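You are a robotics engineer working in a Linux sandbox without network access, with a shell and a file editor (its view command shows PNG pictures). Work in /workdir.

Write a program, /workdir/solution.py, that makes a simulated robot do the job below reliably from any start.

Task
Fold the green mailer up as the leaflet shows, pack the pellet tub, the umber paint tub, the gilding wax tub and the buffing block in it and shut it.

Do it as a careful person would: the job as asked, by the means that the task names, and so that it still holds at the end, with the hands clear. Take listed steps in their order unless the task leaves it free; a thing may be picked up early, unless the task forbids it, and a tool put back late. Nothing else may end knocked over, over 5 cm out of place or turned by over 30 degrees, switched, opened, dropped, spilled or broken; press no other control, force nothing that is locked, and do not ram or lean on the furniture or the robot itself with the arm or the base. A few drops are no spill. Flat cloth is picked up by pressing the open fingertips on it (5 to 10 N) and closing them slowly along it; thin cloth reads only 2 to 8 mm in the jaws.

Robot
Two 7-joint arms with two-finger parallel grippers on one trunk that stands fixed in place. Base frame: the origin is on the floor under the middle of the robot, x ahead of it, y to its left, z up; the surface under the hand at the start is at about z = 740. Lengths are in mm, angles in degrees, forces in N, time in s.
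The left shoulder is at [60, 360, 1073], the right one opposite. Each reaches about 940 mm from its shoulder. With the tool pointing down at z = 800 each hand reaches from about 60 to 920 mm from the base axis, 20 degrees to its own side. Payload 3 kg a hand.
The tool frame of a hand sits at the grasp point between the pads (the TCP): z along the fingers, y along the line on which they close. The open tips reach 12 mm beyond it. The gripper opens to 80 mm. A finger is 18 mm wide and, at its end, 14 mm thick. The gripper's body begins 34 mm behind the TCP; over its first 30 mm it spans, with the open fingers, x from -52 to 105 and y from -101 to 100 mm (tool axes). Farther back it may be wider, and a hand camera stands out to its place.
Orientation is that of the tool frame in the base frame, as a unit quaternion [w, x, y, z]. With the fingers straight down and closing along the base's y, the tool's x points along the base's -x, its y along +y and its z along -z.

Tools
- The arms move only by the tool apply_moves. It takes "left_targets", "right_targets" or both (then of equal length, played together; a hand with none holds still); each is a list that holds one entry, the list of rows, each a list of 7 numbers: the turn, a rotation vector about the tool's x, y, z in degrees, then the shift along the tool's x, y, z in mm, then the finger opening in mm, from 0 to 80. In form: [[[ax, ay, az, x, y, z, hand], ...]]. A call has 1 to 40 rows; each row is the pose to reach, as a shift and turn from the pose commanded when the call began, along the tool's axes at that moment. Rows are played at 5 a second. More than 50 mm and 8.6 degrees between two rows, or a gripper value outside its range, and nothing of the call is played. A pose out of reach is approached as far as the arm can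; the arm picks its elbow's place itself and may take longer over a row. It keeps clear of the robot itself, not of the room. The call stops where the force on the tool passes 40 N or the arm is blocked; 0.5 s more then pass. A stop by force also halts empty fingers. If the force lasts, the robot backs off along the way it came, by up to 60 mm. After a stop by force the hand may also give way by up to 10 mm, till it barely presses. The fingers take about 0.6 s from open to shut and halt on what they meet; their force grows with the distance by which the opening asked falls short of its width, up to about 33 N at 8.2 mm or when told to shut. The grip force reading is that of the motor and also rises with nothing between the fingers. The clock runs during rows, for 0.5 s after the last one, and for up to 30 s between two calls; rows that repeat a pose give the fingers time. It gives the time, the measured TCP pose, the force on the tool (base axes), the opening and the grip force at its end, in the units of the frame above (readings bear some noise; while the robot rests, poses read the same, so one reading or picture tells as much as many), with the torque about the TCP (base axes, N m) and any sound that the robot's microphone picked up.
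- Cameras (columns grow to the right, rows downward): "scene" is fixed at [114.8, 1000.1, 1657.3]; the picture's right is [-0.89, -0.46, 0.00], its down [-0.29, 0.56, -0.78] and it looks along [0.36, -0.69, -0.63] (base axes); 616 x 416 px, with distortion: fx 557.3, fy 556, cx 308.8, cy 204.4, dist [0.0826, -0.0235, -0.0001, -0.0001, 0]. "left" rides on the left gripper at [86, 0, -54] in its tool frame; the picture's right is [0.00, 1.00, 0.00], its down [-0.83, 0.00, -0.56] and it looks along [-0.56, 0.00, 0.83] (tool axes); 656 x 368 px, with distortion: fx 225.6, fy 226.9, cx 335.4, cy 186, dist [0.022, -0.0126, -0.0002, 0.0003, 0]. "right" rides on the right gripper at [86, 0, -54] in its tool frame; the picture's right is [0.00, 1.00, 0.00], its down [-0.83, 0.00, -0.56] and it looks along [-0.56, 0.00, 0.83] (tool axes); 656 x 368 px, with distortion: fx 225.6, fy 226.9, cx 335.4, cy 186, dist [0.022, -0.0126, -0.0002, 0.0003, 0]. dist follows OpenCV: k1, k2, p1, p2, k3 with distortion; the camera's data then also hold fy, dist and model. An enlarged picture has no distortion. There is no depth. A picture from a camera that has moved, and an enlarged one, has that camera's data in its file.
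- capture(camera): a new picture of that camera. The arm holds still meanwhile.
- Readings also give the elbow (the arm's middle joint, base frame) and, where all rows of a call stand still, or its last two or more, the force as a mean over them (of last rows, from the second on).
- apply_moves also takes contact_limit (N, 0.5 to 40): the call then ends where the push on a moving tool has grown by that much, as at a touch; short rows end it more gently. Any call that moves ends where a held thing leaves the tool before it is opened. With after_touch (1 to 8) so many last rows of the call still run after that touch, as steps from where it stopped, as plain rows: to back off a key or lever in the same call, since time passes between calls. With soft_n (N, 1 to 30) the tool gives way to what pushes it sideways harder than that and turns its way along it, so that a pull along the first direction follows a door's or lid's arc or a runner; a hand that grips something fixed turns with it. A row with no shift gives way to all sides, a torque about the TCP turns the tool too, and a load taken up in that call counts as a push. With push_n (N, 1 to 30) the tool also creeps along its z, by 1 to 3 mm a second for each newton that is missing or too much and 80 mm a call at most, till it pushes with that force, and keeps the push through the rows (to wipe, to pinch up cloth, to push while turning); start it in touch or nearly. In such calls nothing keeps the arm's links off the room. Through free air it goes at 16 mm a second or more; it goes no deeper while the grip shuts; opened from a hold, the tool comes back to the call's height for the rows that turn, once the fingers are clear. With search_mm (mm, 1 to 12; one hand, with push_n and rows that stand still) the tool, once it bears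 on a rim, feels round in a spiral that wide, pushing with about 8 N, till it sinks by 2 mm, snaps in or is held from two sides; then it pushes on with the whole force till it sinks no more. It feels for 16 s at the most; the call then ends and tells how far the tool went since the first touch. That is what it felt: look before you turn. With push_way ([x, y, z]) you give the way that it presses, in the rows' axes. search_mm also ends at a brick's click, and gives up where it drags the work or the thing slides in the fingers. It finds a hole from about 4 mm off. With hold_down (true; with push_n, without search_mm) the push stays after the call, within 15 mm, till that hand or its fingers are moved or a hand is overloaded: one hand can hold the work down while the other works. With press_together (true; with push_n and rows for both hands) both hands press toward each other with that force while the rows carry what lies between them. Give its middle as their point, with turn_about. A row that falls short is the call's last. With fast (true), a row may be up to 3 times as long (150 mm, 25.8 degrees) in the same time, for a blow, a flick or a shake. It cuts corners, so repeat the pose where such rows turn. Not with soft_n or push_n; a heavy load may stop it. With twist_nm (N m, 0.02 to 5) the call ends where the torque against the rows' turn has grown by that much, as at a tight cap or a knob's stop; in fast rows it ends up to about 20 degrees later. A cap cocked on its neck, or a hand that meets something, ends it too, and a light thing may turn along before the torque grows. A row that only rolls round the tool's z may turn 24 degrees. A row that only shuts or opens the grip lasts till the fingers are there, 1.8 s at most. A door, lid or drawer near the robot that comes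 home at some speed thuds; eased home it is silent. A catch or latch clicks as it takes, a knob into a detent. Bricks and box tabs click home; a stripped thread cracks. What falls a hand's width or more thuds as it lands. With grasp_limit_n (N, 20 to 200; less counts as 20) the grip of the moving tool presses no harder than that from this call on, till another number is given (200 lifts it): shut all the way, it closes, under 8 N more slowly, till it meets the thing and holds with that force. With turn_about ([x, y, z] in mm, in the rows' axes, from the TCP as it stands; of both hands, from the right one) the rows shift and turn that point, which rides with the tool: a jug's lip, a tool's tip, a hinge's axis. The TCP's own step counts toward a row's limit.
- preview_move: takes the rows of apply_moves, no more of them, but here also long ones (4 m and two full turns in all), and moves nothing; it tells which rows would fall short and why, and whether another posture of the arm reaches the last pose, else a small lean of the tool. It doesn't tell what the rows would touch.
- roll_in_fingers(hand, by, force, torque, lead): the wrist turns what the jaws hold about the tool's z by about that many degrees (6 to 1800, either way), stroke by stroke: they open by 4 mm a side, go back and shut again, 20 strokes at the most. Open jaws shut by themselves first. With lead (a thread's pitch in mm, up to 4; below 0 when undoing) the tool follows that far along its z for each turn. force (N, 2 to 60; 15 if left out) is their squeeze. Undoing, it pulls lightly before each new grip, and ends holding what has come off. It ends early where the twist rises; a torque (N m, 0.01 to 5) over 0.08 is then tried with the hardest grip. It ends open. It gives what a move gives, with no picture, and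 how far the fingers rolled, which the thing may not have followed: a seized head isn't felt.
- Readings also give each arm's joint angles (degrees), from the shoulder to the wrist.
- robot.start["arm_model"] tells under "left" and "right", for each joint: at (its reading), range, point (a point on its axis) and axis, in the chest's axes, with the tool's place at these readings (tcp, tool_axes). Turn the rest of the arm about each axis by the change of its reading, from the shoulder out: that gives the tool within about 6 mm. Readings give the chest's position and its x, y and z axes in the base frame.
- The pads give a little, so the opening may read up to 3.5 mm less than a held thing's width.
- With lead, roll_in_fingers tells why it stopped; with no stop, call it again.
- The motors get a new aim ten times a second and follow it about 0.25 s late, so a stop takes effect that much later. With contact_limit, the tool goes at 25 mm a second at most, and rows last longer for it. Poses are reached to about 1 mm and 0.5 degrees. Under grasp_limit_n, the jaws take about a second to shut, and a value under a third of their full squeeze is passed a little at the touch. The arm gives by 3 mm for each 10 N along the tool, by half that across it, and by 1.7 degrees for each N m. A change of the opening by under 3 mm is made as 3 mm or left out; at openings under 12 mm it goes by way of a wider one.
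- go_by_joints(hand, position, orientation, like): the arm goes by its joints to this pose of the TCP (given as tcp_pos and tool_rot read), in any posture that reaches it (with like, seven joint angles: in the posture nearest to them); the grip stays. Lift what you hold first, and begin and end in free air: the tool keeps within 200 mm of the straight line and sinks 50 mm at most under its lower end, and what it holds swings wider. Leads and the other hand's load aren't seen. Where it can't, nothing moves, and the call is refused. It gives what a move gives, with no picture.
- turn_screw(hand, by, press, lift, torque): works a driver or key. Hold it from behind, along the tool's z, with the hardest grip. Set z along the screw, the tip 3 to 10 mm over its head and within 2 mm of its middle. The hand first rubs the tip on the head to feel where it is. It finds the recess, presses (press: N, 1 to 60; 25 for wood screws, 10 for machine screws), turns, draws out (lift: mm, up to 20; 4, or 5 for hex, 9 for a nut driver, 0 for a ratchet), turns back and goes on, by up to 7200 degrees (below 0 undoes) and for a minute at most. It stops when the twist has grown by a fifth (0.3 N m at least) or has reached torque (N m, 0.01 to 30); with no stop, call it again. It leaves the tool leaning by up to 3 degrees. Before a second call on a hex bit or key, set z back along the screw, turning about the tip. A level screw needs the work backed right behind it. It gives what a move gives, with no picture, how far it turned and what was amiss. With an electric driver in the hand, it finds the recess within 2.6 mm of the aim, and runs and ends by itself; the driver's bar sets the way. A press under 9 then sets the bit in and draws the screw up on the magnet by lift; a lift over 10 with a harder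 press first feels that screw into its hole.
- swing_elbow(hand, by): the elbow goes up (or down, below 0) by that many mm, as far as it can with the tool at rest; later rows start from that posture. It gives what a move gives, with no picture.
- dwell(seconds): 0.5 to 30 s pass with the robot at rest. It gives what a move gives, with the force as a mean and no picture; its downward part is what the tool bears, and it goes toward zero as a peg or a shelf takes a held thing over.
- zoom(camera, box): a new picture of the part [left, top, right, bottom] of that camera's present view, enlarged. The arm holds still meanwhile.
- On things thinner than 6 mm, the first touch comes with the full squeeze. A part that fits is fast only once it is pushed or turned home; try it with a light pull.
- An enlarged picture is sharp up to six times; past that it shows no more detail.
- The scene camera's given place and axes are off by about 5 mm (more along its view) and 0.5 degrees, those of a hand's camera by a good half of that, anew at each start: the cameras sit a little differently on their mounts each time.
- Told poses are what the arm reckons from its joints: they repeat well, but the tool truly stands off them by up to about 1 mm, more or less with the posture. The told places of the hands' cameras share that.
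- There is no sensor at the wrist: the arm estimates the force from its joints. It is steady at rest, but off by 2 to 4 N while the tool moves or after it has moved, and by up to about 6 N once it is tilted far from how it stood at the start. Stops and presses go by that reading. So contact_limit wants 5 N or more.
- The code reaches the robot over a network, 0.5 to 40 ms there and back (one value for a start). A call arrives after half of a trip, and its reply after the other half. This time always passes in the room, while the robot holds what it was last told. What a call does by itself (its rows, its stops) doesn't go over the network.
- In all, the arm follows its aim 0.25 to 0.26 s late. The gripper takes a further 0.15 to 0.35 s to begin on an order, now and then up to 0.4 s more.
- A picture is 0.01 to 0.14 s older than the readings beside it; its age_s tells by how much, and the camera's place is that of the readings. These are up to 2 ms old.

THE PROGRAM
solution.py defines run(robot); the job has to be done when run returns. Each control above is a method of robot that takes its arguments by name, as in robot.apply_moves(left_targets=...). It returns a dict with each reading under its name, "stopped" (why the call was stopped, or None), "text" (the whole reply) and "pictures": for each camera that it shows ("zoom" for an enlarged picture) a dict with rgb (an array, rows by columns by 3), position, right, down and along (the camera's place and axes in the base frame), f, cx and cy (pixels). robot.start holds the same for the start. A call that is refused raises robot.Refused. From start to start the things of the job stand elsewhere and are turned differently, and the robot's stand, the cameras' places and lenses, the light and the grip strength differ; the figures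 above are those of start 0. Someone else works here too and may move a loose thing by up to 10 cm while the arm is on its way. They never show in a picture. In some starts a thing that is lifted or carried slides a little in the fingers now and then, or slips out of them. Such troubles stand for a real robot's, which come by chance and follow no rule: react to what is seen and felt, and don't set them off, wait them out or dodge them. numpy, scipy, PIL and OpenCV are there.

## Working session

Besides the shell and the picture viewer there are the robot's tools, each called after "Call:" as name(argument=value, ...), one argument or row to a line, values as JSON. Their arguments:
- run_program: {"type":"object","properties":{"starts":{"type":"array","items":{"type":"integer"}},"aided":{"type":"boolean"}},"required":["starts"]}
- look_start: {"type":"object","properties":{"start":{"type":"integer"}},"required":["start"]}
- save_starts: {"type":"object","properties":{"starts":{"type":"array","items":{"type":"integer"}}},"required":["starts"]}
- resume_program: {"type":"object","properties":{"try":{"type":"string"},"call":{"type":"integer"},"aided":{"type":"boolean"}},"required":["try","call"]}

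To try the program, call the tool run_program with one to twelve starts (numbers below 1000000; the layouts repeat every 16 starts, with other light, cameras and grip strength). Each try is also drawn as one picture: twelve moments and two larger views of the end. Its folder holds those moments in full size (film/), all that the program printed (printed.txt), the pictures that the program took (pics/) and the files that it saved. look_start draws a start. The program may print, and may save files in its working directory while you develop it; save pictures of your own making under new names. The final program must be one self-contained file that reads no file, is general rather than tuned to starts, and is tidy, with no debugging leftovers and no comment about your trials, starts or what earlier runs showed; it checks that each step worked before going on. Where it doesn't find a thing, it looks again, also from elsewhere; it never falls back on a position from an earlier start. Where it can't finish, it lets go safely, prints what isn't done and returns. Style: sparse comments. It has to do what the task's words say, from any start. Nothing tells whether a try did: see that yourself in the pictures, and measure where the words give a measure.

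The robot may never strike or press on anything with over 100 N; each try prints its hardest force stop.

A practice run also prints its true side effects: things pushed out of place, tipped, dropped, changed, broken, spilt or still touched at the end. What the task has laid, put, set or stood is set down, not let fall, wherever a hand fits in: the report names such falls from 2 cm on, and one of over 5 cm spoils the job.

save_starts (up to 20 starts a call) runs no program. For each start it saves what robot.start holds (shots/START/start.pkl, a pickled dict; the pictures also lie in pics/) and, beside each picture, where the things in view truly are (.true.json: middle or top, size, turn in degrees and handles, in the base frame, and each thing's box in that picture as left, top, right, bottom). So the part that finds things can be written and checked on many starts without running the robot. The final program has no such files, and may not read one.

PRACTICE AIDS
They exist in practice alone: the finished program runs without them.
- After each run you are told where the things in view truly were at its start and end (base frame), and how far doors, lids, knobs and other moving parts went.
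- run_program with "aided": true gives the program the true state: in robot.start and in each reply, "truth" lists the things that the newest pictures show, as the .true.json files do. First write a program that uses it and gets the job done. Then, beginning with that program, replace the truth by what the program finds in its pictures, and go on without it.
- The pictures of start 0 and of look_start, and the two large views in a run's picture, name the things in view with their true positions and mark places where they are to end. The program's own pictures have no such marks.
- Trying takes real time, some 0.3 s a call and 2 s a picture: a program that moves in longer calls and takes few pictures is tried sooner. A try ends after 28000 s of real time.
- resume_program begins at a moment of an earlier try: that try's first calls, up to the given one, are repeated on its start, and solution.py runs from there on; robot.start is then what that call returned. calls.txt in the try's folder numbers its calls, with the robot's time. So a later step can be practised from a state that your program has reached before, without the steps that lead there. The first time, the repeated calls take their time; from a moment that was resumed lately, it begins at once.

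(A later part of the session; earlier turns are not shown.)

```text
truly, parts that move: green mailer left outer wall turns from 90 (shut) to 0 (open) degrees: 0 at the start, -0.1 to 90.4 on the way, 89.5 at the end; green mailer left wall top turns from 90 (shut) to 0 (open) degrees: -0 at the start, -0 to 99.2 on the way, 90.9 at the end; green mailer left front ear turns from 90 (shut) to 0 (open) degrees: -0 at the start, -0 to 136.9 on the way, 89.5 at the end; green mailer left inner wall turns from 90 (shut) to 0 (open) degrees: -0 at the start, -0 to 108.1 on the way, 88.4 at the end; green mailer left back ear turns from 90 (shut) to 0 (open) degrees: 0 at the start, -1.3 to 137.6 on the way, 89.5 at the end; green mailer front wall turns from 90 (shut) to 0 (open) degrees: 0 at the start, 0 to 128 on the way, 89.3 at the end; green mailer back wall turns from 90 (shut) to 0 (open) degrees: -0 at the start, -0.3 to 91.3 on the way, 91 at the end; green mailer left lid wing turns from 90 (shut) to 0 (open) degrees: 0 at the start, 0 to 161.9 on the way, 95.1 at the end
DONE

start 21: the program ran to its end; ended at 658 s after 304 calls; force stops 0; side effects: none; picture: runs/081_start21/film.png
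truly, at the start (base frame, mm): green mailer middle [683.0, -24.0, 750.0], turned 37.0 degrees; pellet tub middle [664.0, 293.0, 764.0], turned -177.0 degrees; green mailer inside top [681.0, -21.0, 752.0], turned 37.0 degrees; umber paint tub middle [743.0, -279.0, 762.0], turned -91.0 degrees; gilding wax tub middle [693.0, -345.0, 756.0], turned 87.0 degrees; buffing block middle [565.0, -351.0, 756.0], turned 172.0 degrees; green mailer lid middle [578.0, 115.0, 750.0], turned to 0.0 degrees (shut 90.0, open 0.0); green mailer tuck flap middle [528.0, 182.0, 750.0], turned to -0.0 degrees (shut 90.0, open 0.0); green mailer back wall middle [630.0, 47.0, 750.0], turned to -0.0 degrees (shut 90.0, open 0.0); green mailer left lid wing middle [491.0, 51.0, 750.0], turned to 0.0 degrees (shut 90.0, open 0.0); green mailer right lid wing middle [664.0, 182.0, 750.0], turned to 0.0 degrees (shut 90.0, open 0.0); green mailer left back ear middle [534.0, -28.0, 750.0], turned to 0.0 degrees (shut 90.0, open 0.0); green mailer right back ear middle [728.0, 118.0, 750.0], turned to 0.0 degrees (shut 90.0, open 0.0); dial thermometer middle [738.0, -505.0, 801.0], turned -90.0 degrees; packing board middle [687.0, 20.0, 744.0], turned -89.0 degrees; green mailer left front ear middle [639.0, -166.0, 750.0], turned to -0.0 degrees (shut 90.0, open 0.0)
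truly, at the end (base frame, mm): green mailer left wall top middle [546.0, 111.0, 809.0], turned to 87.6 degrees (shut 90.0, open 0.0); green mailer right wall top middle [529.0, -78.0, 809.0], turned to 80.0 degrees (shut 90.0, open 0.0); green mailer left lid wing middle [545.0, 101.0, 785.0], turned to 95.6 degrees (shut 90.0, open 0.0); green mailer left outer wall middle [546.0, 115.0, 780.0], turned to 89.5 degrees (shut 90.0, open 0.0); green mailer right lid wing middle [530.0, -68.0, 785.0], turned to 95.3 degrees (shut 90.0, open 0.0); green mailer left inner wall middle [545.0, 108.0, 780.0], turned to 91.7 degrees (shut 90.0, open 0.0); green mailer right outer wall middle [529.0, -82.0, 780.0], turned to 89.6 degrees (shut 90.0, open 0.0); green mailer right inner wall middle [529.0, -75.0, 781.0], turned to 99.2 degrees (shut 90.0, open 0.0); green mailer lid middle [538.0, 16.0, 806.0], turned to 90.8 degrees (shut 90.0, open 0.0); green mailer front wall middle [478.0, 22.0, 779.0], turned to 89.2 degrees (shut 90.0, open 0.0); green mailer tuck flap middle [481.0, 21.0, 779.0], turned to 88.7 degrees (shut 90.0, open 0.0); green mailer back wall middle [595.0, 11.0, 780.0], turned to 91.2 degrees (shut 90.0, open 0.0)
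truly, parts that move: green mailer lid turns from 90 (shut) to 0 (open) degrees: 0 at the start, -3.8 to 90.8 on the way, 90.8 at the end; green mailer tuck flap turns from 90 (shut) to 0 (open) degrees: -0 at the start, -0.2 to 116 on the way, 88.7 at the end; green mailer back wall turns from 90 (shut) to 0 (open) degrees: -0 at the start, -0.5 to 91.3 on the way, 91.2 at the end; green mailer left lid wing turns from 90 (shut) to 0 (open) degrees: 0 at the start, 0 to 162.9 on the way, 95.6 at the end; green mailer right lid wing turns from 90 (shut) to 0 (open) degrees: 0 at the start, 0 to 162.2 on the way, 95.3 at the end; green mailer left back ear turns from 90 (shut) to 0 (open) degrees: 0 at the start, -1.2 to 134.3 on the way, 89.5 at the end; green mailer right back ear turns from 90 (shut) to 0 (open) degrees: 0 at the start, -2.7 to 136.5 on the way, 89.5 at the end; green mailer left front ear turns from 90 (shut) to 0 (open) degrees: -0 at the start, -0 to 139.5 on the way, 89.5 at the end
DONE

start 22: the program ran to its end; ended at 133 s after 88 calls; force stops 11, the hardest at 58 N; side effects: none; picture: runs/081_start22/film.png
truly, at the start (base frame, mm): green mailer middle [439.0, -25.0, 750.0], turned -90.0 degrees; pellet tub middle [563.0, 235.0, 764.0], turned -109.0 degrees; green mailer inside top [443.0, -25.0, 752.0], turned -90.0 degrees; umber paint tub middle [391.0, -387.0, 759.0], turned -177.0 degrees; gilding wax tub middle [611.0, -311.0, 760.0], turned -109.0 degrees; buffing block middle [538.0, -353.0, 760.0], turned -58.0 degrees; dial thermometer middle [588.0, -555.0, 801.0], turned -90.0 degrees; green mailer right inner wall middle [439.0, -216.0, 750.0], turned to -0.0 degrees (shut 90.0, open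 0.0); green mailer left outer wall middle [438.0, 103.0, 750.0], turned to 0.0 degrees (shut 90.0, open 0.0); green mailer left front ear middle [352.0, 96.0, 750.0], turned to -0.0 degrees (shut 90.0, open 0.0); green mailer front wall middle [351.0, -25.0, 750.0], turned to 0.0 degrees (shut 90.0, open 0.0); green mailer left wall top middle [438.0, 135.0, 750.0], turned to -0.0 degrees (shut 90.0, open 0.0); green mailer right wall top middle [439.0, -185.0, 750.0], turned to -0.0 degrees (shut 90.0, open 0.0); green mailer left back ear middle [525.0, 96.0, 750.0], turned to 0.0 degrees (shut 90.0, open 0.0); green mailer left inner wall middle [438.0, 167.0, 750.0], turned to -0.0 degrees (shut 90.0, open 0.0); green mailer right back ear middle [525.0, -146.0, 750.0], turned to 0.0 degrees (shut 90.0, open 0.0)
truly, at the end (base frame, mm): green mailer middle [407.0, -26.0, 750.0], turned -89.0 degrees; pellet tub middle [590.0, 283.0, 764.0], turned -109.0 degrees; green mailer inside top [411.0, -26.0, 752.0], turned -89.0 degrees; umber paint tub middle [391.0, -387.0, 759.0], turned -177.0 degrees; gilding wax tub middle [611.0, -311.0, 760.0], turned -109.0 degrees; buffing block middle [423.0, -316.0, 760.0], turned -58.0 degrees; green mailer left inner wall middle [404.0, 166.0, 751.0], turned to -0.0 degrees (shut 90.0, open 0.0); green mailer right inner wall middle [409.0, -217.0, 751.0], turned to 0.0 degrees (shut 90.0, open 0.0); green mailer left front ear middle [318.0, 94.0, 751.0], turned to 0.1 degrees (shut 90.0, open 0.0); green mailer left wall top middle [404.0, 134.0, 751.0], turned to -0.0 degrees (shut 90.0, open 0.0); green mailer right wall top middle [409.0, -185.0, 751.0], turned to 0.0 degrees (shut 90.0, open 0.0); green mailer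 right front ear middle [322.0, -148.0, 751.0], turned to 0.1 degrees (shut 90.0, open 0.0); green mailer right outer wall middle [409.0, -153.0, 751.0], turned to 0.1 degrees (shut 90.0, open 0.0); green mailer left outer wall middle [405.0, 102.0, 751.0], turned to 0.1 degrees (shut 90.0, open 0.0); green mailer right back ear middle [495.0, -145.0, 751.0], turned to 0.1 degrees (shut 90.0, open 0.0); green mailer left back ear middle [492.0, 97.0, 751.0], turned to 0.0 degrees (shut 90.0, open 0.0)
truly, parts that move: green mailer right inner wall turns from 90 (shut) to 0 (open) degrees: -0 at the start, -0 to -0 on the way, 0 at the end; green mailer left outer wall turns from 90 (shut) to 0 (open) degrees: 0 at the start, 0 to 0.2 on the way, 0.1 at the end; green mailer left front ear turns from 90 (shut) to 0 (open) degrees: -0 at the start, -0 to 0.1 on the way, 0.1 at the end; green mailer front wall turns from 90 (shut) to 0 (open) degrees: 0 at the start, 0 to 3 on the way, 0.2 at the end; green mailer left wall top turns from 90 (shut) to 0 (open) degrees: -0 at the start, -0 to -0 on the way, -0 at the end; green mailer right wall top turns from 90 (shut) to 0 (open) degrees: -0 at the start, -0 to -0 on the way, 0 at the end; green mailer left back ear turns from 90 (shut) to 0 (open) degrees: 0 at the start, 0 to 0 on the way, 0 at the end; green mailer left inner wall turns from 90 (shut) to 0 (open) degrees: -0 at the start, -0 to -0 on the way, -0 at the end
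raising the front wall: stopped in row 6 (left hand): the force on the tool passed its limit at 40 N (the readings are from after the stop); the commanded pose is now the measured one
raising the front wall: stopped in row 4 (right hand): the force on the tool passed its limit at 51 N (the readings are from after the stop); the commanded pose is now the measured one
raising the front wall: stopped in row 4 (right hand): the force on the tool passed its limit at 42 N (the readings are from after the stop); the commanded pose is now the measured one
Not done: raising the front wall at call 88

start 36: the program ran to its end; ended at 678 s after 321 calls; force stops 0; side effects: none; picture: runs/081_start36/film.png
truly, at the start (base frame, mm): green mailer middle [530.0, 54.0, 750.0], turned -85.0 degrees; pellet tub middle [661.0, 312.0, 764.0], turned -17.0 degrees; green mailer inside top [534.0, 54.0, 752.0], turned -85.0 degrees; umber paint tub middle [527.0, -209.0, 762.0], turned -76.0 degrees; gilding wax tub middle [553.0, -365.0, 751.0], turned -49.0 degrees; buffing block middle [726.0, -233.0, 760.0], turned 176.0 degrees; green mailer left back ear middle [607.0, 182.0, 750.0], turned to 0.0 degrees (shut 90.0, open 0.0); green mailer back wall middle [618.0, 61.0, 750.0], turned to -0.0 degrees (shut 90.0, open 0.0); green mailer left outer wall middle [520.0, 181.0, 750.0], turned to 0.0 degrees (shut 90.0, open 0.0); packing board middle [641.0, 73.0, 744.0], turned -90.0 degrees; green mailer left lid wing middle [696.0, 176.0, 750.0], turned to 0.0 degrees (shut 90.0, open 0.0); green mailer left wall top middle [517.0, 213.0, 750.0], turned to -0.0 degrees (shut 90.0, open 0.0); green mailer lid middle [704.0, 68.0, 750.0], turned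 to -0.0 degrees (shut 90.0, open 0.0); green mailer left inner wall middle [514.0, 245.0, 750.0], turned to -0.0 degrees (shut 90.0, open 0.0); green mailer left front ear middle [434.0, 167.0, 750.0], turned to -0.0 degrees (shut 90.0, open 0.0); green mailer front wall middle [443.0, 47.0, 750.0], turned to 0.0 degrees (shut 90.0, open 0.0)
truly, at the end (base frame, mm): green mailer left wall top middle [543.0, 164.0, 809.0], turned to 87.6 degrees (shut 90.0, open 0.0); green mailer right wall top middle [525.0, -26.0, 809.0], turned to 80.0 degrees (shut 90.0, open 0.0); green mailer left lid wing middle [542.0, 153.0, 785.0], turned to 95.8 degrees (shut 90.0, open 0.0); green mailer left outer wall middle [543.0, 167.0, 780.0], turned to 89.5 degrees (shut 90.0, open 0.0); green mailer right lid wing middle [526.0, -16.0, 785.0], turned to 94.1 degrees (shut 90.0, open 0.0); green mailer left inner wall middle [542.0, 160.0, 780.0], turned to 91.7 degrees (shut 90.0, open 0.0); green mailer right outer wall middle [525.0, -29.0, 780.0], turned to 89.6 degrees (shut 90.0, open 0.0); green mailer right inner wall middle [525.0, -22.0, 781.0], turned to 99.2 degrees (shut 90.0, open 0.0); green mailer lid middle [534.0, 69.0, 807.0], turned to 90.8 degrees (shut 90.0, open 0.0); green mailer front wall middle [475.0, 75.0, 779.0], turned to 89.3 degrees (shut 90.0, open 0.0); green mailer tuck flap middle [478.0, 74.0, 779.0], turned to 88.8 degrees (shut 90.0, open 0.0); green mailer back wall middle [592.0, 64.0, 780.0], turned to 91.1 degrees (shut 90.0, open 0.0); packing board middle [642.0, 73.0, 744.0], turned -90.0 degrees
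truly, parts that move: green mailer left back ear turns from 90 (shut) to 0 (open) degrees: 0 at the start, -1.3 to 138.7 on the way, 89.5 at the end; green mailer back wall turns from 90 (shut) to 0 (open) degrees: -0 at the start, -0.4 to 91.3 on the way, 91.1 at the end; green mailer left outer wall turns from 90 (shut) to 0 (open) degrees: 0 at the start, 0 to 90.4 on the way, 89.5 at the end; green mailer left lid wing turns from 90 (shut) to 0 (open) degrees: 0 at the start, 0 to 163.1 on the way, 95.8 at the end; green mailer left wall top turns from 90 (shut) to 0 (open) degrees: -0 at the start, -0 to 99.2 on the way, 87.6 at the end; green mailer lid turns from 90 (shut) to 0 (open) degrees: -0 at the start, -3.6 to 90.8 on the way, 90.8 at the end; green mailer left inner wall turns from 90 (shut) to 0 (open) degrees: -0 at the start, -0 to 107.7 on the way, 91.7 at the end; green mailer left front ear turns from 90 (shut) to 0 (open) degrees: -0 at the start, -0 to 137.8 on the way, 89.5 at the end
DONE

start 45: the program ran to its end; ended at 706 s after 339 calls; force stops 0; side effects: none; picture: runs/081_start45/film.png
truly, at the start (base frame, mm): green mailer middle [548.0, 7.0, 750.0], turned 20.0 degrees; pellet tub middle [591.0, 383.0, 764.0], turned 50.0 degrees; green mailer inside top [547.0, 11.0, 752.0], turned 20.0 degrees; umber paint tub middle [357.0, -172.0, 762.0], turned -117.0 degrees; gilding wax tub middle [475.0, -308.0, 757.0], turned -176.0 degrees; buffing block middle [575.0, -260.0, 760.0], turned 99.0 degrees; dial thermometer middle [588.0, -505.0, 801.0], turned -90.0 degrees; green mailer lid middle [488.0, 171.0, 750.0], turned to -0.0 degrees (shut 90.0, open 0.0); green mailer right lid wing middle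 [589.0, 209.0, 750.0], turned to 0.0 degrees (shut 90.0, open 0.0); green mailer back wall middle [518.0, 90.0, 750.0], turned to -0.0 degrees (shut 90.0, open 0.0); green mailer right back ear middle [632.0, 130.0, 750.0], turned to 0.0 degrees (shut 90.0, open 0.0); green mailer tuck flap middle [460.0, 248.0, 750.0], turned to -0.0 degrees (shut 90.0, open 0.0); packing board middle [548.0, 51.0, 744.0], turned -90.0 degrees; green mailer left lid wing middle [386.0, 135.0, 750.0], turned to 0.0 degrees (shut 90.0, open 0.0); green mailer right outer wall middle [668.0, 51.0, 750.0], turned to 0.0 degrees (shut 90.0, open 0.0); green mailer left front ear middle [464.0, -116.0, 750.0], turned to -0.0 degrees (shut 90.0, open 0.0)
truly, at the end (base frame, mm): green mailer left wall top middle [530.0, 147.0, 809.0], turned to 89.7 degrees (shut 90.0, open 0.0); green mailer right wall top middle [517.0, -43.0, 809.0], turned to 80.9 degrees (shut 90.0, open 0.0); green mailer left lid wing middle [529.0, 137.0, 785.0], turned to 95.6 degrees (shut 90.0, open 0.0); green mailer right lid wing middle [518.0, -33.0, 785.0], turned to 94.3 degrees (shut 90.0, open 0.0); green mailer left outer wall middle [530.0, 150.0, 780.0], turned to 89.5 degrees (shut 90.0, open 0.0); green mailer right outer wall middle [517.0, -46.0, 780.0], turned to 89.6 degrees (shut 90.0, open 0.0); green mailer right inner wall middle [517.0, -39.0, 781.0], turned to 98.3 degrees (shut 90.0, open 0.0); green mailer left inner wall middle [529.0, 143.0, 780.0], turned to 89.6 degrees (shut 90.0, open 0.0); green mailer lid middle [524.0, 52.0, 806.0], turned to 91.0 degrees (shut 90.0, open 0.0); green mailer front wall middle [464.0, 56.0, 779.0], turned to 89.3 degrees (shut 90.0, open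 0.0); green mailer tuck flap middle [467.0, 56.0, 779.0], turned to 88.5 degrees (shut 90.0, open 0.0); green mailer back wall middle [582.0, 48.0, 780.0], turned to 91.2 degrees (shut 90.0, open 0.0); packing board middle [548.0, 51.0, 744.0], turned -90.0 degrees
truly, parts that move: green mailer lid turns from 90 (shut) to 0 (open) degrees: -0 at the start, -3.6 to 91 on the way, 91 at the end; green mailer right lid wing turns from 90 (shut) to 0 (open) degrees: 0 at the start, 0 to 160.5 on the way, 94.3 at the end; green mailer back wall turns from 90 (shut) to 0 (open) degrees: -0 at the start, -0.3 to 91.3 on the way, 91.2 at the end; green mailer right back ear turns from 90 (shut) to 0 (open) degrees: 0 at the start, -2.6 to 135.4 on the way, 89.5 at the end; green mailer tuck flap turns from 90 (shut) to 0 (open) degrees: -0 at the start, -0.5 to 113.2 on the way, 88.5 at the end; green mailer left lid wing turns from 90 (shut) to 0 (open) degrees: 0 at the start, 0 to 164.1 on the way, 95.6 at the end; green mailer right outer wall turns from 90 (shut) to 0 (open) degrees: 0 at the start, 0 to 90.4 on the way, 89.6 at the end; green mailer left front ear turns from 90 (shut) to 0 (open) degrees: -0 at the start, -0 to 138 on the way, 89.5 at the end
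DONE

start 47: the program ran to its end; ended at 686 s after 339 calls; force stops 0; side effects: none; picture: runs/081_start47/film.png
truly, at the start (base frame, mm): green mailer middle [477.0, 193.0, 750.0], turned -93.0 degrees; pellet tub middle [622.0, 440.0, 764.0], turned 27.0 degrees; green mailer inside top [481.0, 193.0, 752.0], turned -93.0 degrees; umber paint tub middle [434.0, -73.0, 762.0], turned -119.0 degrees; gilding wax tub middle [652.0, -19.0, 760.0], turned 100.0 degrees; buffing block middle [575.0, -89.0, 760.0], turned 89.0 degrees; green mailer left front ear middle [397.0, 319.0, 750.0], turned to -0.0 degrees (shut 90.0, open 0.0); green mailer left outer wall middle [484.0, 320.0, 750.0], turned to 0.0 degrees (shut 90.0, open 0.0); green mailer left wall top middle [486.0, 353.0, 750.0], turned to -0.0 degrees (shut 90.0, open 0.0); green mailer left inner wall middle [488.0, 384.0, 750.0], turned to -0.0 degrees (shut 90.0, open 0.0); green mailer front wall middle [390.0, 198.0, 750.0], turned to 0.0 degrees (shut 90.0, open 0.0); green mailer left back ear middle [571.0, 309.0, 750.0], turned to 0.0 degrees (shut 90.0, open 0.0); green mailer back wall middle [565.0, 188.0, 750.0], turned to -0.0 degrees (shut 90.0, open 0.0); green mailer left lid wing middle [659.0, 292.0, 750.0], turned to 0.0 degrees (shut 90.0, open 0.0); green mailer right inner wall middle [467.0, 2.0, 750.0], turned to -0.0 degrees (shut 90.0, open 0.0); packing board middle [585.0, 141.0, 744.0], turned -90.0 degrees
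truly, at the end (base frame, mm): green mailer right wall top middle [526.0, 3.0, 809.0], turned to 79.5 degrees (shut 90.0, open 0.0); green mailer left wall top middle [524.0, 194.0, 809.0], turned to 89.7 degrees (shut 90.0, open 0.0); green mailer right lid wing middle [526.0, 13.0, 785.0], turned to 94.2 degrees (shut 90.0, open 0.0); green mailer left lid wing middle [524.0, 183.0, 786.0], turned to 95.6 degrees (shut 90.0, open 0.0); green mailer right outer wall middle [526.0, 0.0, 780.0], turned to 89.6 degrees (shut 90.0, open 0.0); green mailer left outer wall middle [524.0, 197.0, 780.0], turned to 89.5 degrees (shut 90.0, open 0.0); green mailer right inner wall middle [526.0, 7.0, 781.0], turned to 99.6 degrees (shut 90.0, open 0.0); green mailer left inner wall middle [524.0, 190.0, 780.0], turned to 89.6 degrees (shut 90.0, open 0.0); green mailer lid middle [525.0, 99.0, 807.0], turned to 90.6 degrees (shut 90.0, open 0.0); green mailer front wall middle [465.0, 98.0, 779.0], turned to 89.3 degrees (shut 90.0, open 0.0); green mailer tuck flap middle [468.0, 98.0, 779.0], turned to 89.0 degrees (shut 90.0, open 0.0); green mailer back wall middle [583.0, 99.0, 780.0], turned to 91.1 degrees (shut 90.0, open 0.0); packing board middle [585.0, 142.0, 744.0], turned -90.0 degrees
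truly, parts that move: green mailer left front ear turns from 90 (shut) to 0 (open) degrees: -0 at the start, -0 to 139.1 on the way, 89.5 at the end; green mailer left outer wall turns from 90 (shut) to 0 (open) degrees: 0 at the start, -0.1 to 90.4 on the way, 89.5 at the end; green mailer left wall top turns from 90 (shut) to 0 (open) degrees: -0 at the start, -0 to 98.7 on the way, 89.7 at the end; green mailer left inner wall turns from 90 (shut) to 0 (open) degrees: -0 at the start, -0 to 101.9 on the way, 89.6 at the end; green mailer front wall turns from 90 (shut) to 0 (open) degrees: 0 at the start, 0 to 129.1 on the way, 89.3 at the end; green mailer left back ear turns from 90 (shut) to 0 (open) degrees: 0 at the start, -1.2 to 138.5 on the way, 89.5 at the end; green mailer back wall turns from 90 (shut) to 0 (open) degrees: -0 at the start, -0.4 to 91.3 on the way, 91.1 at the end; green mailer left lid wing turns from 90 (shut) to 0 (open) degrees: 0 at the start, -1.5 to 162.6 on the way, 95.6 at the end
DONE

start 51: the program ran to its end; ended at 666 s after 331 calls; force stops 0; side effects: none; picture: runs/081_start51/film.png
truly, at the start (base frame, mm): green mailer middle [491.0, 137.0, 750.0], turned -89.0 degrees; pellet tub middle [608.0, 459.0, 764.0], turned -111.0 degrees; green mailer inside top [495.0, 137.0, 752.0], turned -89.0 degrees; umber paint tub middle [540.0, -256.0, 753.0], turned -24.0 degrees; gilding wax tub middle [592.0, -193.0, 760.0], turned -87.0 degrees; buffing block middle [513.0, -153.0, 760.0], turned 80.0 degrees; green mailer right inner wall middle [495.0, -55.0, 750.0], turned to -0.0 degrees (shut 90.0, open 0.0); green mailer left back ear middle [576.0, 260.0, 750.0], turned to 0.0 degrees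 (shut 90.0, open 0.0); green mailer right wall top middle [494.0, -23.0, 750.0], turned to -0.0 degrees (shut 90.0, open 0.0); green mailer left lid wing middle [665.0, 249.0, 750.0], turned to 0.0 degrees (shut 90.0, open 0.0); green mailer right outer wall middle [494.0, 9.0, 750.0], turned to 0.0 degrees (shut 90.0, open 0.0); green mailer left outer wall middle [489.0, 264.0, 750.0], turned to 0.0 degrees (shut 90.0, open 0.0); green mailer left wall top middle [488.0, 297.0, 750.0], turned to -0.0 degrees (shut 90.0, open 0.0); green mailer back wall middle [579.0, 139.0, 750.0], turned to -0.0 degrees (shut 90.0, open 0.0); green mailer left inner wall middle [488.0, 329.0, 750.0], turned to -0.0 degrees (shut 90.0, open 0.0); green mailer right back ear middle [580.0, 18.0, 750.0], turned to 0.0 degrees (shut 90.0, open 0.0)
truly, at the end (base frame, mm): green mailer right wall top middle [537.0, 2.0, 809.0], turned to 79.8 degrees (shut 90.0, open 0.0); green mailer left wall top middle [533.0, 193.0, 809.0], turned to 85.6 degrees (shut 90.0, open 0.0); green mailer right lid wing middle [537.0, 12.0, 785.0], turned to 93.1 degrees (shut 90.0, open 0.0); green mailer left lid wing middle [533.0, 182.0, 785.0], turned to 95.3 degrees (shut 90.0, open 0.0); green mailer left outer wall middle [532.0, 196.0, 780.0], turned to 89.5 degrees (shut 90.0, open 0.0); green mailer right outer wall middle [537.0, -1.0, 780.0], turned to 89.6 degrees (shut 90.0, open 0.0); green mailer right inner wall middle [537.0, 6.0, 781.0], turned to 99.4 degrees (shut 90.0, open 0.0); green mailer left inner wall middle [533.0, 189.0, 781.0], turned to 93.6 degrees (shut 90.0, open 0.0); green mailer lid middle [535.0, 97.0, 806.0], turned to 91.2 degrees (shut 90.0, open 0.0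); green mailer front wall middle [475.0, 96.0, 779.0], turned to 89.4 degrees (shut 90.0, open 0.0); green mailer back wall middle [593.0, 99.0, 780.0], turned to 91.1 degrees (shut 90.0, open 0.0); packing board middle [583.0, 146.0, 744.0], turned -89.0 degrees
truly, parts that move: green mailer right inner wall turns from 90 (shut) to 0 (open) degrees: -0 at the start, -0 to 109.7 on the way, 99.4 at the end; green mailer left back ear turns from 90 (shut) to 0 (open) degrees: 0 at the start, -1.3 to 138.2 on the way, 89.5 at the end; green mailer right wall top turns from 90 (shut) to 0 (open) degrees: -0 at the start, -0.1 to 99.4 on the way, 79.8 at the end; green mailer left lid wing turns from 90 (shut) to 0 (open) degrees: 0 at the start, 0 to 162.5 on the way, 95.3 at the end; green mailer right outer wall turns from 90 (shut) to 0 (open) degrees: 0 at the start, 0 to 90.4 on the way, 89.6 at the end; green mailer left outer wall turns from 90 (shut) to 0 (open) degrees: 0 at the start, -0.1 to 90.4 on the way, 89.5 at the end; green mailer left wall top turns from 90 (shut) to 0 (open) degrees: -0 at the start, -0 to 99.1 on the way, 85.6 at the end; green mailer back wall turns from 90 (shut) to 0 (open) degrees: -0 at the start, -0.3 to 91.3 on the way, 91.1 at the end
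DONE

start 57: the program ran to its end; ended at 677 s after 333 calls; force stops 0; side effects: none; picture: runs/081_start57/film.png
truly, at the start (base frame, mm): green mailer middle [548.0, 164.0, 750.0], turned -89.0 degrees; pellet tub middle [699.0, 447.0, 764.0], turned -168.0 degrees; green mailer inside top [552.0, 164.0, 752.0], turned -89.0 degrees; umber paint tub middle [690.0, -82.0, 762.0], turned 137.0 degrees; gilding wax tub middle [480.0, -99.0, 760.0], turned 167.0 degrees; buffing block middle [696.0, -161.0, 760.0], turned -86.0 degrees; green mailer left front ear middle [458.0, 283.0, 750.0], turned to -0.0 degrees (shut 90.0, open 0.0); green mailer right inner wall middle [552.0, -28.0, 750.0], turned to -0.0 degrees (shut 90.0, open 0.0); green mailer left wall top middle [544.0, 324.0, 750.0], turned to -0.0 degrees (shut 90.0, open 0.0); green mailer left outer wall middle [545.0, 291.0, 750.0], turned to 0.0 degrees (shut 90.0, open 0.0); green mailer right wall top middle [551.0, 4.0, 750.0], turned to -0.0 degrees (shut 90.0, open 0.0); green mailer left inner wall middle [543.0, 355.0, 750.0], turned to -0.0 degrees (shut 90.0, open 0.0); green mailer front wall middle [460.0, 162.0, 750.0], turned to 0.0 degrees (shut 90.0, open 0.0); green mailer right outer wall middle [550.0, 36.0, 750.0], turned to 0.0 degrees (shut 90.0, open 0.0); green mailer right back ear middle [637.0, 45.0, 750.0], turned to 0.0 degrees (shut 90.0, open 0.0); dial thermometer middle [688.0, -405.0, 801.0], turned -90.0 degrees
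truly, at the end (base frame, mm): green mailer left wall top middle [532.0, 195.0, 809.0], turned to 82.8 degrees (shut 90.0, open 0.0); green mailer right wall top middle [521.0, 5.0, 809.0], turned to 79.7 degrees (shut 90.0, open 0.0); green mailer left lid wing middle [531.0, 185.0, 785.0], turned to 94.7 degrees (shut 90.0, open 0.0); green mailer right lid wing middle [522.0, 15.0, 785.0], turned to 94.3 degrees (shut 90.0, open 0.0); green mailer left outer wall middle [532.0, 198.0, 780.0], turned to 89.6 degrees (shut 90.0, open 0.0); green mailer right outer wall middle [521.0, 2.0, 780.0], turned to 89.6 degrees (shut 90.0, open 0.0); green mailer left inner wall middle [532.0, 191.0, 781.0], turned to 96.5 degrees (shut 90.0, open 0.0); green mailer right inner wall middle [521.0, 9.0, 781.0], turned to 99.5 degrees (shut 90.0, open 0.0); green mailer lid middle [527.0, 100.0, 806.0], turned to 91.0 degrees (shut 90.0, open 0.0); green mailer front wall middle [467.0, 103.0, 779.0], turned to 89.3 degrees (shut 90.0, open 0.0); green mailer tuck flap middle [470.0, 103.0, 779.0], turned to 88.6 degrees (shut 90.0, open 0.0); green mailer back wall middle [585.0, 97.0, 780.0], turned to 91.1 degrees (shut 90.0, open 0.0); packing board middle [639.0, 166.0, 744.0], turned -89.0 degrees
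truly, parts that move: green mailer left front ear turns from 90 (shut) to 0 (open) degrees: -0 at the start, -0 to 138.5 on the way, 89.5 at the end; green mailer right inner wall turns from 90 (shut) to 0 (open) degrees: -0 at the start, -0 to 105.6 on the way, 99.5 at the end; green mailer left wall top turns from 90 (shut) to 0 (open) degrees: -0 at the start, -0 to 99.1 on the way, 82.8 at the end; green mailer left outer wall turns from 90 (shut) to 0 (open) degrees: 0 at the start, -0.1 to 90.4 on the way, 89.6 at the end; green mailer right wall top turns from 90 (shut) to 0 (open) degrees: -0 at the start, -0.1 to 98.8 on the way, 79.7 at the end; green mailer left inner wall turns from 90 (shut) to 0 (open) degrees: -0 at the start, -0 to 107.3 on the way, 96.5 at the end; green mailer front wall turns from 90 (shut) to 0 (open) degrees: 0 at the start, -0.1 to 127.8 on the way, 89.3 at the end; green mailer right outer wall turns from 90 (shut) to 0 (open) degrees: 0 at the start, 0 to 90.4 on the way, 89.6 at the end
DONE

start 58: the program ran to its end; ended at 704 s after 361 calls; force stops 0; side effects: none; picture: runs/081_start58/film.png
truly, at the start (base frame, mm): green mailer middle [539.0, 25.0, 750.0], turned -90.0 degrees; pellet tub middle [699.0, 252.0, 764.0], turned 91.0 degrees; green mailer inside top [543.0, 25.0, 752.0], turned -90.0 degrees; umber paint tub middle [488.0, -322.0, 762.0], turned -80.0 degrees; gilding wax tub middle [721.0, -153.0, 760.0], turned -64.0 degrees; buffing block middle [592.0, -288.0, 760.0], turned 12.0 degrees; green mailer left outer wall middle [539.0, 153.0, 750.0], turned to -0.0 degrees (shut 90.0, open 0.0); green mailer left wall top middle [539.0, 185.0, 750.0], turned to 0.0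 degrees (shut 90.0, open 0.0); green mailer right inner wall middle [539.0, -167.0, 750.0], turned to 0.0 degrees (shut 90.0, open 0.0); green mailer left front ear middle [452.0, 146.0, 750.0], turned to -0.0 degrees (shut 90.0, open 0.0); green mailer left inner wall middle [539.0, 217.0, 750.0], turned to 0.0 degrees (shut 90.0, open 0.0); dial thermometer middle [688.0, -505.0, 801.0], turned -90.0 degrees; green mailer left back ear middle [625.0, 146.0, 750.0], turned to 0.0 degrees (shut 90.0, open 0.0); green mailer right wall top middle [539.0, -135.0, 750.0], turned to -0.0 degrees (shut 90.0, open 0.0); green mailer front wall middle [451.0, 25.0, 750.0], turned to 0.0 degrees (shut 90.0, open 0.0); green mailer back wall middle [627.0, 25.0, 750.0], turned to -0.0 degrees (shut 90.0, open 0.0)
truly, at the end (base frame, mm): green mailer right wall top middle [526.0, -68.0, 809.0], turned to 81.5 degrees (shut 90.0, open 0.0); green mailer left wall top middle [530.0, 123.0, 809.0], turned to 81.5 degrees (shut 90.0, open 0.0); green mailer right lid wing middle [526.0, -58.0, 785.0], turned to 93.4 degrees (shut 90.0, open 0.0); green mailer left lid wing middle [530.0, 112.0, 785.0], turned to 96.0 degrees (shut 90.0, open 0.0); green mailer right outer wall middle [526.0, -71.0, 780.0], turned to 89.6 degrees (shut 90.0, open 0.0); green mailer right inner wall middle [526.0, -64.0, 781.0], turned to 97.7 degrees (shut 90.0, open 0.0); green mailer left outer wall middle [530.0, 126.0, 780.0], turned to 89.6 degrees (shut 90.0, open 0.0); green mailer left inner wall middle [530.0, 119.0, 781.0], turned to 97.8 degrees (shut 90.0, open 0.0); green mailer lid middle [528.0, 28.0, 806.0], turned to 91.2 degrees (shut 90.0, open 0.0); green mailer front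 wall middle [469.0, 29.0, 779.0], turned to 89.3 degrees (shut 90.0, open 0.0); green mailer back wall middle [586.0, 26.0, 780.0], turned to 91.1 degrees (shut 90.0, open 0.0)
truly, parts that move: green mailer left outer wall turns from 90 (shut) to 0 (open) degrees: -0 at the start, -0.2 to 90.4 on the way, 89.6 at the end; green mailer left wall top turns from 90 (shut) to 0 (open) degrees: 0 at the start, 0 to 99.3 on the way, 81.5 at the end; green mailer right inner wall turns from 90 (shut) to 0 (open) degrees: 0 at the start, 0 to 106.6 on the way, 97.7 at the end; green mailer left front ear turns from 90 (shut) to 0 (open) degrees: -0 at the start, -0 to 138.9 on the way, 89.5 at the end; green mailer left inner wall turns from 90 (shut) to 0 (open) degrees: 0 at the start, 0 to 107.7 on the way, 97.8 at the end; green mailer left back ear turns from 90 (shut) to 0 (open) degrees: 0 at the start, -1.3 to 136.9 on the way, 89.5 at the end; green mailer right wall top turns from 90 (shut) to 0 (open) degrees: -0 at the start, -0.2 to 99.2 on the way, 81.5 at the end; green mailer front wall turns from 90 (shut) to 0 (open) degrees: 0 at the start, 0 to 126.7 on the way, 89.3 at the end
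packing the buffing block: it slipped out of the right hand
DONE

start 64: the program ran to its end; ended at 661 s after 318 calls; force stops 0; side effects: none; picture: runs/081_start64/film.png
truly, at the start (base frame, mm): green mailer middle [536.0, 149.0, 750.0], turned -90.0 degrees; pellet tub middle [684.0, 474.0, 764.0], turned 68.0 degrees; green mailer inside top [540.0, 149.0, 752.0], turned -90.0 degrees; umber paint tub middle [603.0, -212.0, 759.0], turned -1.0 degrees; gilding wax tub middle [470.0, -182.0, 760.0], turned -73.0 degrees; buffing block middle [701.0, -74.0, 760.0], turned -158.0 degrees; green mailer left outer wall middle [535.0, 276.0, 750.0], turned to 0.0 degrees (shut 90.0, open 0.0); green mailer left front ear middle [449.0, 270.0, 750.0], turned to -0.0 degrees (shut 90.0, open 0.0); green mailer left wall top middle [535.0, 309.0, 750.0], turned to -0.0 degrees (shut 90.0, open 0.0); green mailer left inner wall middle [535.0, 341.0, 750.0], turned to -0.0 degrees (shut 90.0, open 0.0); green mailer left back ear middle [622.0, 270.0, 750.0], turned to 0.0 degrees (shut 90.0, open 0.0); green mailer front wall middle [448.0, 148.0, 750.0], turned to 0.0 degrees (shut 90.0, open 0.0); green mailer back wall middle [624.0, 149.0, 750.0], turned to -0.0 degrees (shut 90.0, open 0.0); packing board middle [627.0, 149.0, 744.0], turned -90.0 degrees; green mailer right inner wall middle [537.0, -43.0, 750.0], turned to -0.0 degrees (shut 90.0, open 0.0); green mailer left lid wing middle [711.0, 258.0, 750.0], turned to 0.0 degrees (shut 90.0, open 0.0)
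truly, at the end (base frame, mm): green mailer right wall top middle [523.0, 4.0, 809.0], turned to 80.2 degrees (shut 90.0, open 0.0); green mailer left wall top middle [523.0, 194.0, 809.0], turned to 87.8 degrees (shut 90.0, open 0.0); green mailer right lid wing middle [523.0, 14.0, 785.0], turned to 95.6 degrees (shut 90.0, open 0.0); green mailer left lid wing middle [523.0, 184.0, 785.0], turned to 95.1 degrees (shut 90.0, open 0.0); green mailer right outer wall middle [523.0, 0.0, 780.0], turned to 89.6 degrees (shut 90.0, open 0.0); green mailer right inner wall middle [523.0, 7.0, 781.0], turned to 98.9 degrees (shut 90.0, open 0.0); green mailer left outer wall middle [523.0, 197.0, 780.0], turned to 89.5 degrees (shut 90.0, open 0.0); green mailer left inner wall middle [523.0, 190.0, 780.0], turned to 91.5 degrees (shut 90.0, open 0.0); green mailer lid middle [523.0, 99.0, 806.0], turned to 91.1 degrees (shut 90.0, open 0.0); green mailer front wall middle [464.0, 99.0, 779.0], turned to 89.2 degrees (shut 90.0, open 0.0); green mailer back wall middle [581.0, 99.0, 780.0], turned to 91.2 degrees (shut 90.0, open 0.0); packing board middle [628.0, 149.0, 744.0], turned -90.0 degrees
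truly, parts that move: green mailer left outer wall turns from 90 (shut) to 0 (open) degrees: 0 at the start, -0.4 to 90.4 on the way, 89.5 at the end; green mailer left front ear turns from 90 (shut) to 0 (open) degrees: -0 at the start, -0 to 140 on the way, 89.5 at the end; green mailer left wall top turns from 90 (shut) to 0 (open) degrees: -0 at the start, -0 to 99.2 on the way, 87.8 at the end; green mailer left inner wall turns from 90 (shut) to 0 (open) degrees: -0 at the start, -0 to 108 on the way, 91.5 at the end; green mailer left back ear turns from 90 (shut) to 0 (open) degrees: 0 at the start, -1.3 to 137.1 on the way, 89.5 at the end; green mailer front wall turns from 90 (shut) to 0 (open) degrees: 0 at the start, 0 to 128.5 on the way, 89.2 at the end; green mailer back wall turns from 90 (shut) to 0 (open) degrees: -0 at the start, -0.4 to 91.3 on the way, 91.2 at the end; green mailer right inner wall turns from 90 (shut) to 0 (open) degrees: -0 at the start, -0 to 109.8 on the way, 98.9 at the end
DONE
```

```bash
cd /workdir; awk '$1>=24' runs/081_start22/log.txt | sed 's/the force on the tool passed its limit/F/' | cut -c1-240 | head -60
```

```text
BOARD True [530.0,-24.6] [229.0,350.0] bench [391.0,-24.6] z 748.9 true [530.0,-25.0,744.0] mounts [3.3,-0.3,-0.3,-0.3,-0.2,-0.0] [-3.4,2.0,1.9,-0.2,-0.0,-0.0]
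25 THINGS pel 0.97 [-1.9,-1.0,-0.1] wax 0.86 [3.1,-0.8,-0.1] pai 0.90 [0.0,-1.3,-2.7] buf 0.87 [-4.2,-0.5,-0.1]
26 hover:1163 M[48,0,1] y0 r[142,-328,110]F[0,1,0]w56
27 THINGS buf 0.94 [-0.3,-0.9,-0.1]
28 pick:1182 M[48,0,1] y0 r[146,-330,47]F[0,1,0]w56
29 pick:1183 M[48,0,1] y0 r[146,-329,12]F[-1,0,1]w56
30 pick:1185 M[48,0,1] y0 r[146,-329,12]F[-1,0,1]w35
31 pick:1189 M[48,0,1] y0 buf[146,-328,25] r[146,-329,26]F[0,0,0]w35
32 move_aside:1221 M[48,0,1] y0 buf[31,-292,52] r[32,-293,53]F[0,0,0]w35
33 move_aside:1222 M[48,0,1] y0 buf[32,-291,12] r[31,-292,13]F[0,2,1]w35
34 move_aside:1223 M[48,0,1] y0 r[31,-292,13]F[0,2,1]w48
35 move_aside:1224 M[48,0,1] y0 r[31,-292,110]F[1,-1,-1]w48
36 look_for_things:1145 M[48,0,1] y0 l[10,290,290]F[0,0,0]w80 r[9,-290,290]F[-1,1,0]w80
38 THINGS pel 0.95 [-1.2,-1.2,-0.1] wax 0.86 [2.9,-0.7,-0.1] pai 0.89 [-0.2,-1.2,-2.7] buf 0.94 [-1.4,-0.9,-0.1]
39 look:1135 M[48,0,1] y0 l[-60,180,330]F[0,1,-1]w80 r[-60,-181,330]F[0,0,0]w80 J[45,-39,-7,152,-5,68,-48][30,-45,0,155,0,70,-60]
41 EYE True 0.95 at[439.1,-24.5,-0.1] err[0.1,0.5,-0.1]
42 drag_blank:713 M[48,0,1] y0 l[-37,168,14]F[0,0,1]w15 r[132,-168,14]F[0,2,0]w10
43 drag_blank:716 M[48,0,1] y0 l[-36,168,0]F[0,0,0]w0  >> stopped in row 10 (left hand): the force on the tool changed by as much as was asked; the commanded pose now lies on the row's line,as far along as the tool got
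44 drag_blank:718 M[48,0,1] y0 l[-36,168,0]F[0,0,0]w0
45 drag_blank:716 M[48,0,1] y0 r[132,-168,0]F[-1,0,0]w0  >> stopped in row 9 (right hand): the force on the tool changed by as much as was asked; the commanded pose now lies on the row's line,as far along as the tool got
46 drag_blank:718 M[48,0,1] y0 r[132,-168,0]F[-1,0,0]w0
47 drag_blank:722 M[4,1,2] y-1 l[-76,160,0]F[-2,1,0]w0 r[76,-159,1]F[3,-1,-2]w0
48 drag_blank:724 M[4,1,1] y0 l[-80,163,120]F[-1,-1,-1]w0 r[80,-163,120]F[1,0,0]w0
HEIGHT 0.4 -> 749.3
49 look:1135 M[4,1,1] y0 l[-60,181,330]F[-1,0,0]w80 r[-60,-181,330]F[0,0,-2]w80 J[50,-40,-11,152,-8,68,-46][30,-45,0,156,0,69,-60]
51 EYE True 0.95 at[394.9,-24.0,-0.5] err[-0.1,0.0,-0.5]
52 raise_front_wall:733 M[0,0,1] y0 l[17,19,23]F[-1,-1,0]w80 r[-126,-170,200]F[-1,1,0]w0
53 raise_front_wall:734 M[0,0,1] y0 l[18,20,6]F[-5,4,19]w80
54 raise_front_wall:736 M[0,-1,1] y0 l[18,20,6]F[-4,4,18]w80 r[-135,-25,7]F[-3,1,0]w0
55 raise_front_wall:737 M[0,-1,1] y0 l[18,20,6]F[-4,4,18]w80 r[-123,-25,-25]F[-16,-3,3]w0
56 raise_front_wall:738 M[5,-1,1] y0 r[-120,-24,-10]F[-1,2,1]w0  >> stopped in row 10 (left hand): F at 41 N
57 raise_front_wall:738 M[8,-2,3] y1 t1 FW=3 l[20,19,7]F[-1,0,5]w80 r[-115,-26,1]F[-4,0,0]w0  >> stopped in row 6 (left hand): F at 40 N
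58 back_out:279 M[8,-2,1] y1 FW=0 l[19,19,6]F[-2,0,2]w80 r[-116,-25,-9]F[-1,0,1]w0  >> stopped in row 16 (right hand): F at 42 N
59 back_out:279 M[8,-2,1] y1 l[19,19,6]F[-1,1,2]w80 r[-116,-25,-9]F[-1,0,2]w0  >> stopped in row 5 (right hand): F at 48 N
60 back_out:283 M[8,-2,1] y1 l[19,19,6]F[-1,1,1]w80 r[-116,-25,-9]F[0,0,1]w40
61 back_out:284 M[11,-2,1] y1 l[20,19,125]F[0,0,-1]w80 r[-116,-25,110]F[0,-1,-1]w40
62 look:1135 M[11,-2,1] y1 l[-60,180,329]F[0,-1,0]w80 r[-59,-181,330]F[-1,0,1]w80 J[37,-38,0,151,0,67,-54][7,-47,19,154,15,71,-74]
64 EYE True 0.96 at[406.1,-25.6,0.9] err[0.1,0.4,-0.1] FW=2/0
65 raise_front_wall:733 M[0,0,1] y0 l[18,20,23]F[-1,0,0]w80 r[-125,-171,200]F[0,2,0]w0
66 raise_front_wall:734 M[0,0,1] y0 l[18,20,6]F[-4,5,21]w80
67 raise_front_wall:736 M[0,0,1] y0 l[18,20,6]F[-4,5,21]w80 r[-135,-25,7]F[0,0,2]w0
68 raise_front_wall:737 M[1,0,1] y0 r[-135,-26,-12]F[-2,-1,4]w0  >> stopped in row 5 (right hand): F at 56 N
69 raise_front_wall:737 M[1,0,1] y0 l[19,19,6]F[-1,0,3]w80 r[-135,-25,-12]F[-2,0,-1]w0  >> stopped in row 4 (right hand): F at 51 N
70 back_out:279 M[1,0,1] y0 l[19,19,6]F[1,-1,3]w80 r[-135,-25,-17]F[-4,-1,3]w0  >> stopped in row 6 (right hand): F at 40 N
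71 back_out:279 M[1,0,1] y0 l[19,19,6]F[3,1,20]w80 r[-126,-171,200]F[-1,0,-1]w0
72 back_out:283 M[1,0,1] y0 l[19,19,6]F[3,0,19]w80 r[-125,-170,200]F[-1,1,0]w40
73 back_out:284 M[0,0,1] y0 l[19,19,125]F[-1,0,0]w80 r[-124,-172,239]F[0,0,0]w40
74 look:1135 M[0,0,1] y0 l[-61,180,329]F[-1,-1,0]w80 r[-58,-181,329]F[-1,0,-1]w80 J[24,-37,11,150,7,67,-59][8,-43,17,153,13,69,-75]
76 EYE True 0.95 at[406.1,-25.2,0.9] err[0.1,0.8,-0.1] FW=2/0
77 raise_front_wall:733 M[0,-1,1] y0 l[18,20,22]F[0,0,0]w80 r[-127,-170,201]F[-1,1,1]w0
78 raise_front_wall:734 M[0,-1,1] y0 l[18,21,6]F[-4,6,22]w80
79 raise_front_wall:736 M[0,-1,1] y0 l[18,20,6]F[-4,5,22]w80 r[-135,-24,8]F[0,0,2]w0
80 raise_front_wall:737 M[0,-1,1] y0 l[18,19,6]F[-3,1,6]w80 r[-134,-26,-12]F[-9,-4,10]w0  >> stopped in row 6 (right hand): F at 58 N
81 raise_front_wall:737 M[1,0,1] y0 l[18,20,6]F[0,0,3]w80 r[-134,-25,-11]F[-1,1,2]w0  >> stopped in row 4 (right hand): F at 42 N
82 back_out:279 M[1,0,1] y0 l[18,20,6]F[-2,1,6]w80 r[-134,-25,-11]F[-1,0,1]w0  >> stopped in row 3 (right hand): F at 40 N
83 back_out:279 M[1,-1,1] y0 l[19,19,6]F[1,1,4]w80 r[-134,-26,-11]F[-3,1,1]w0  >> stopped in row 5 (right hand): F at 57 N
84 back_out:283 M[1,-1,1] y0 l[19,19,6]F[1,0,3]w80 r[-134,-26,-11]F[-2,0,0]w40
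85 back_out:284 M[1,-1,1] y0 l[19,20,125]F[0,1,0]w80 r[-133,-26,107]F[0,1,0]w40
86 look:1135 M[1,-1,1] y0 l[-61,180,330]F[0,-1,-1]w80 r[-59,-180,330]F[-1,2,0]w80 J[10,-40,23,150,16,68,-67][5,-44,20,153,15,70,-76]
88 EYE True 0.95 at[406.9,-25.3,0.8] err[-0.1,0.7,-0.2] FW=2/0
```

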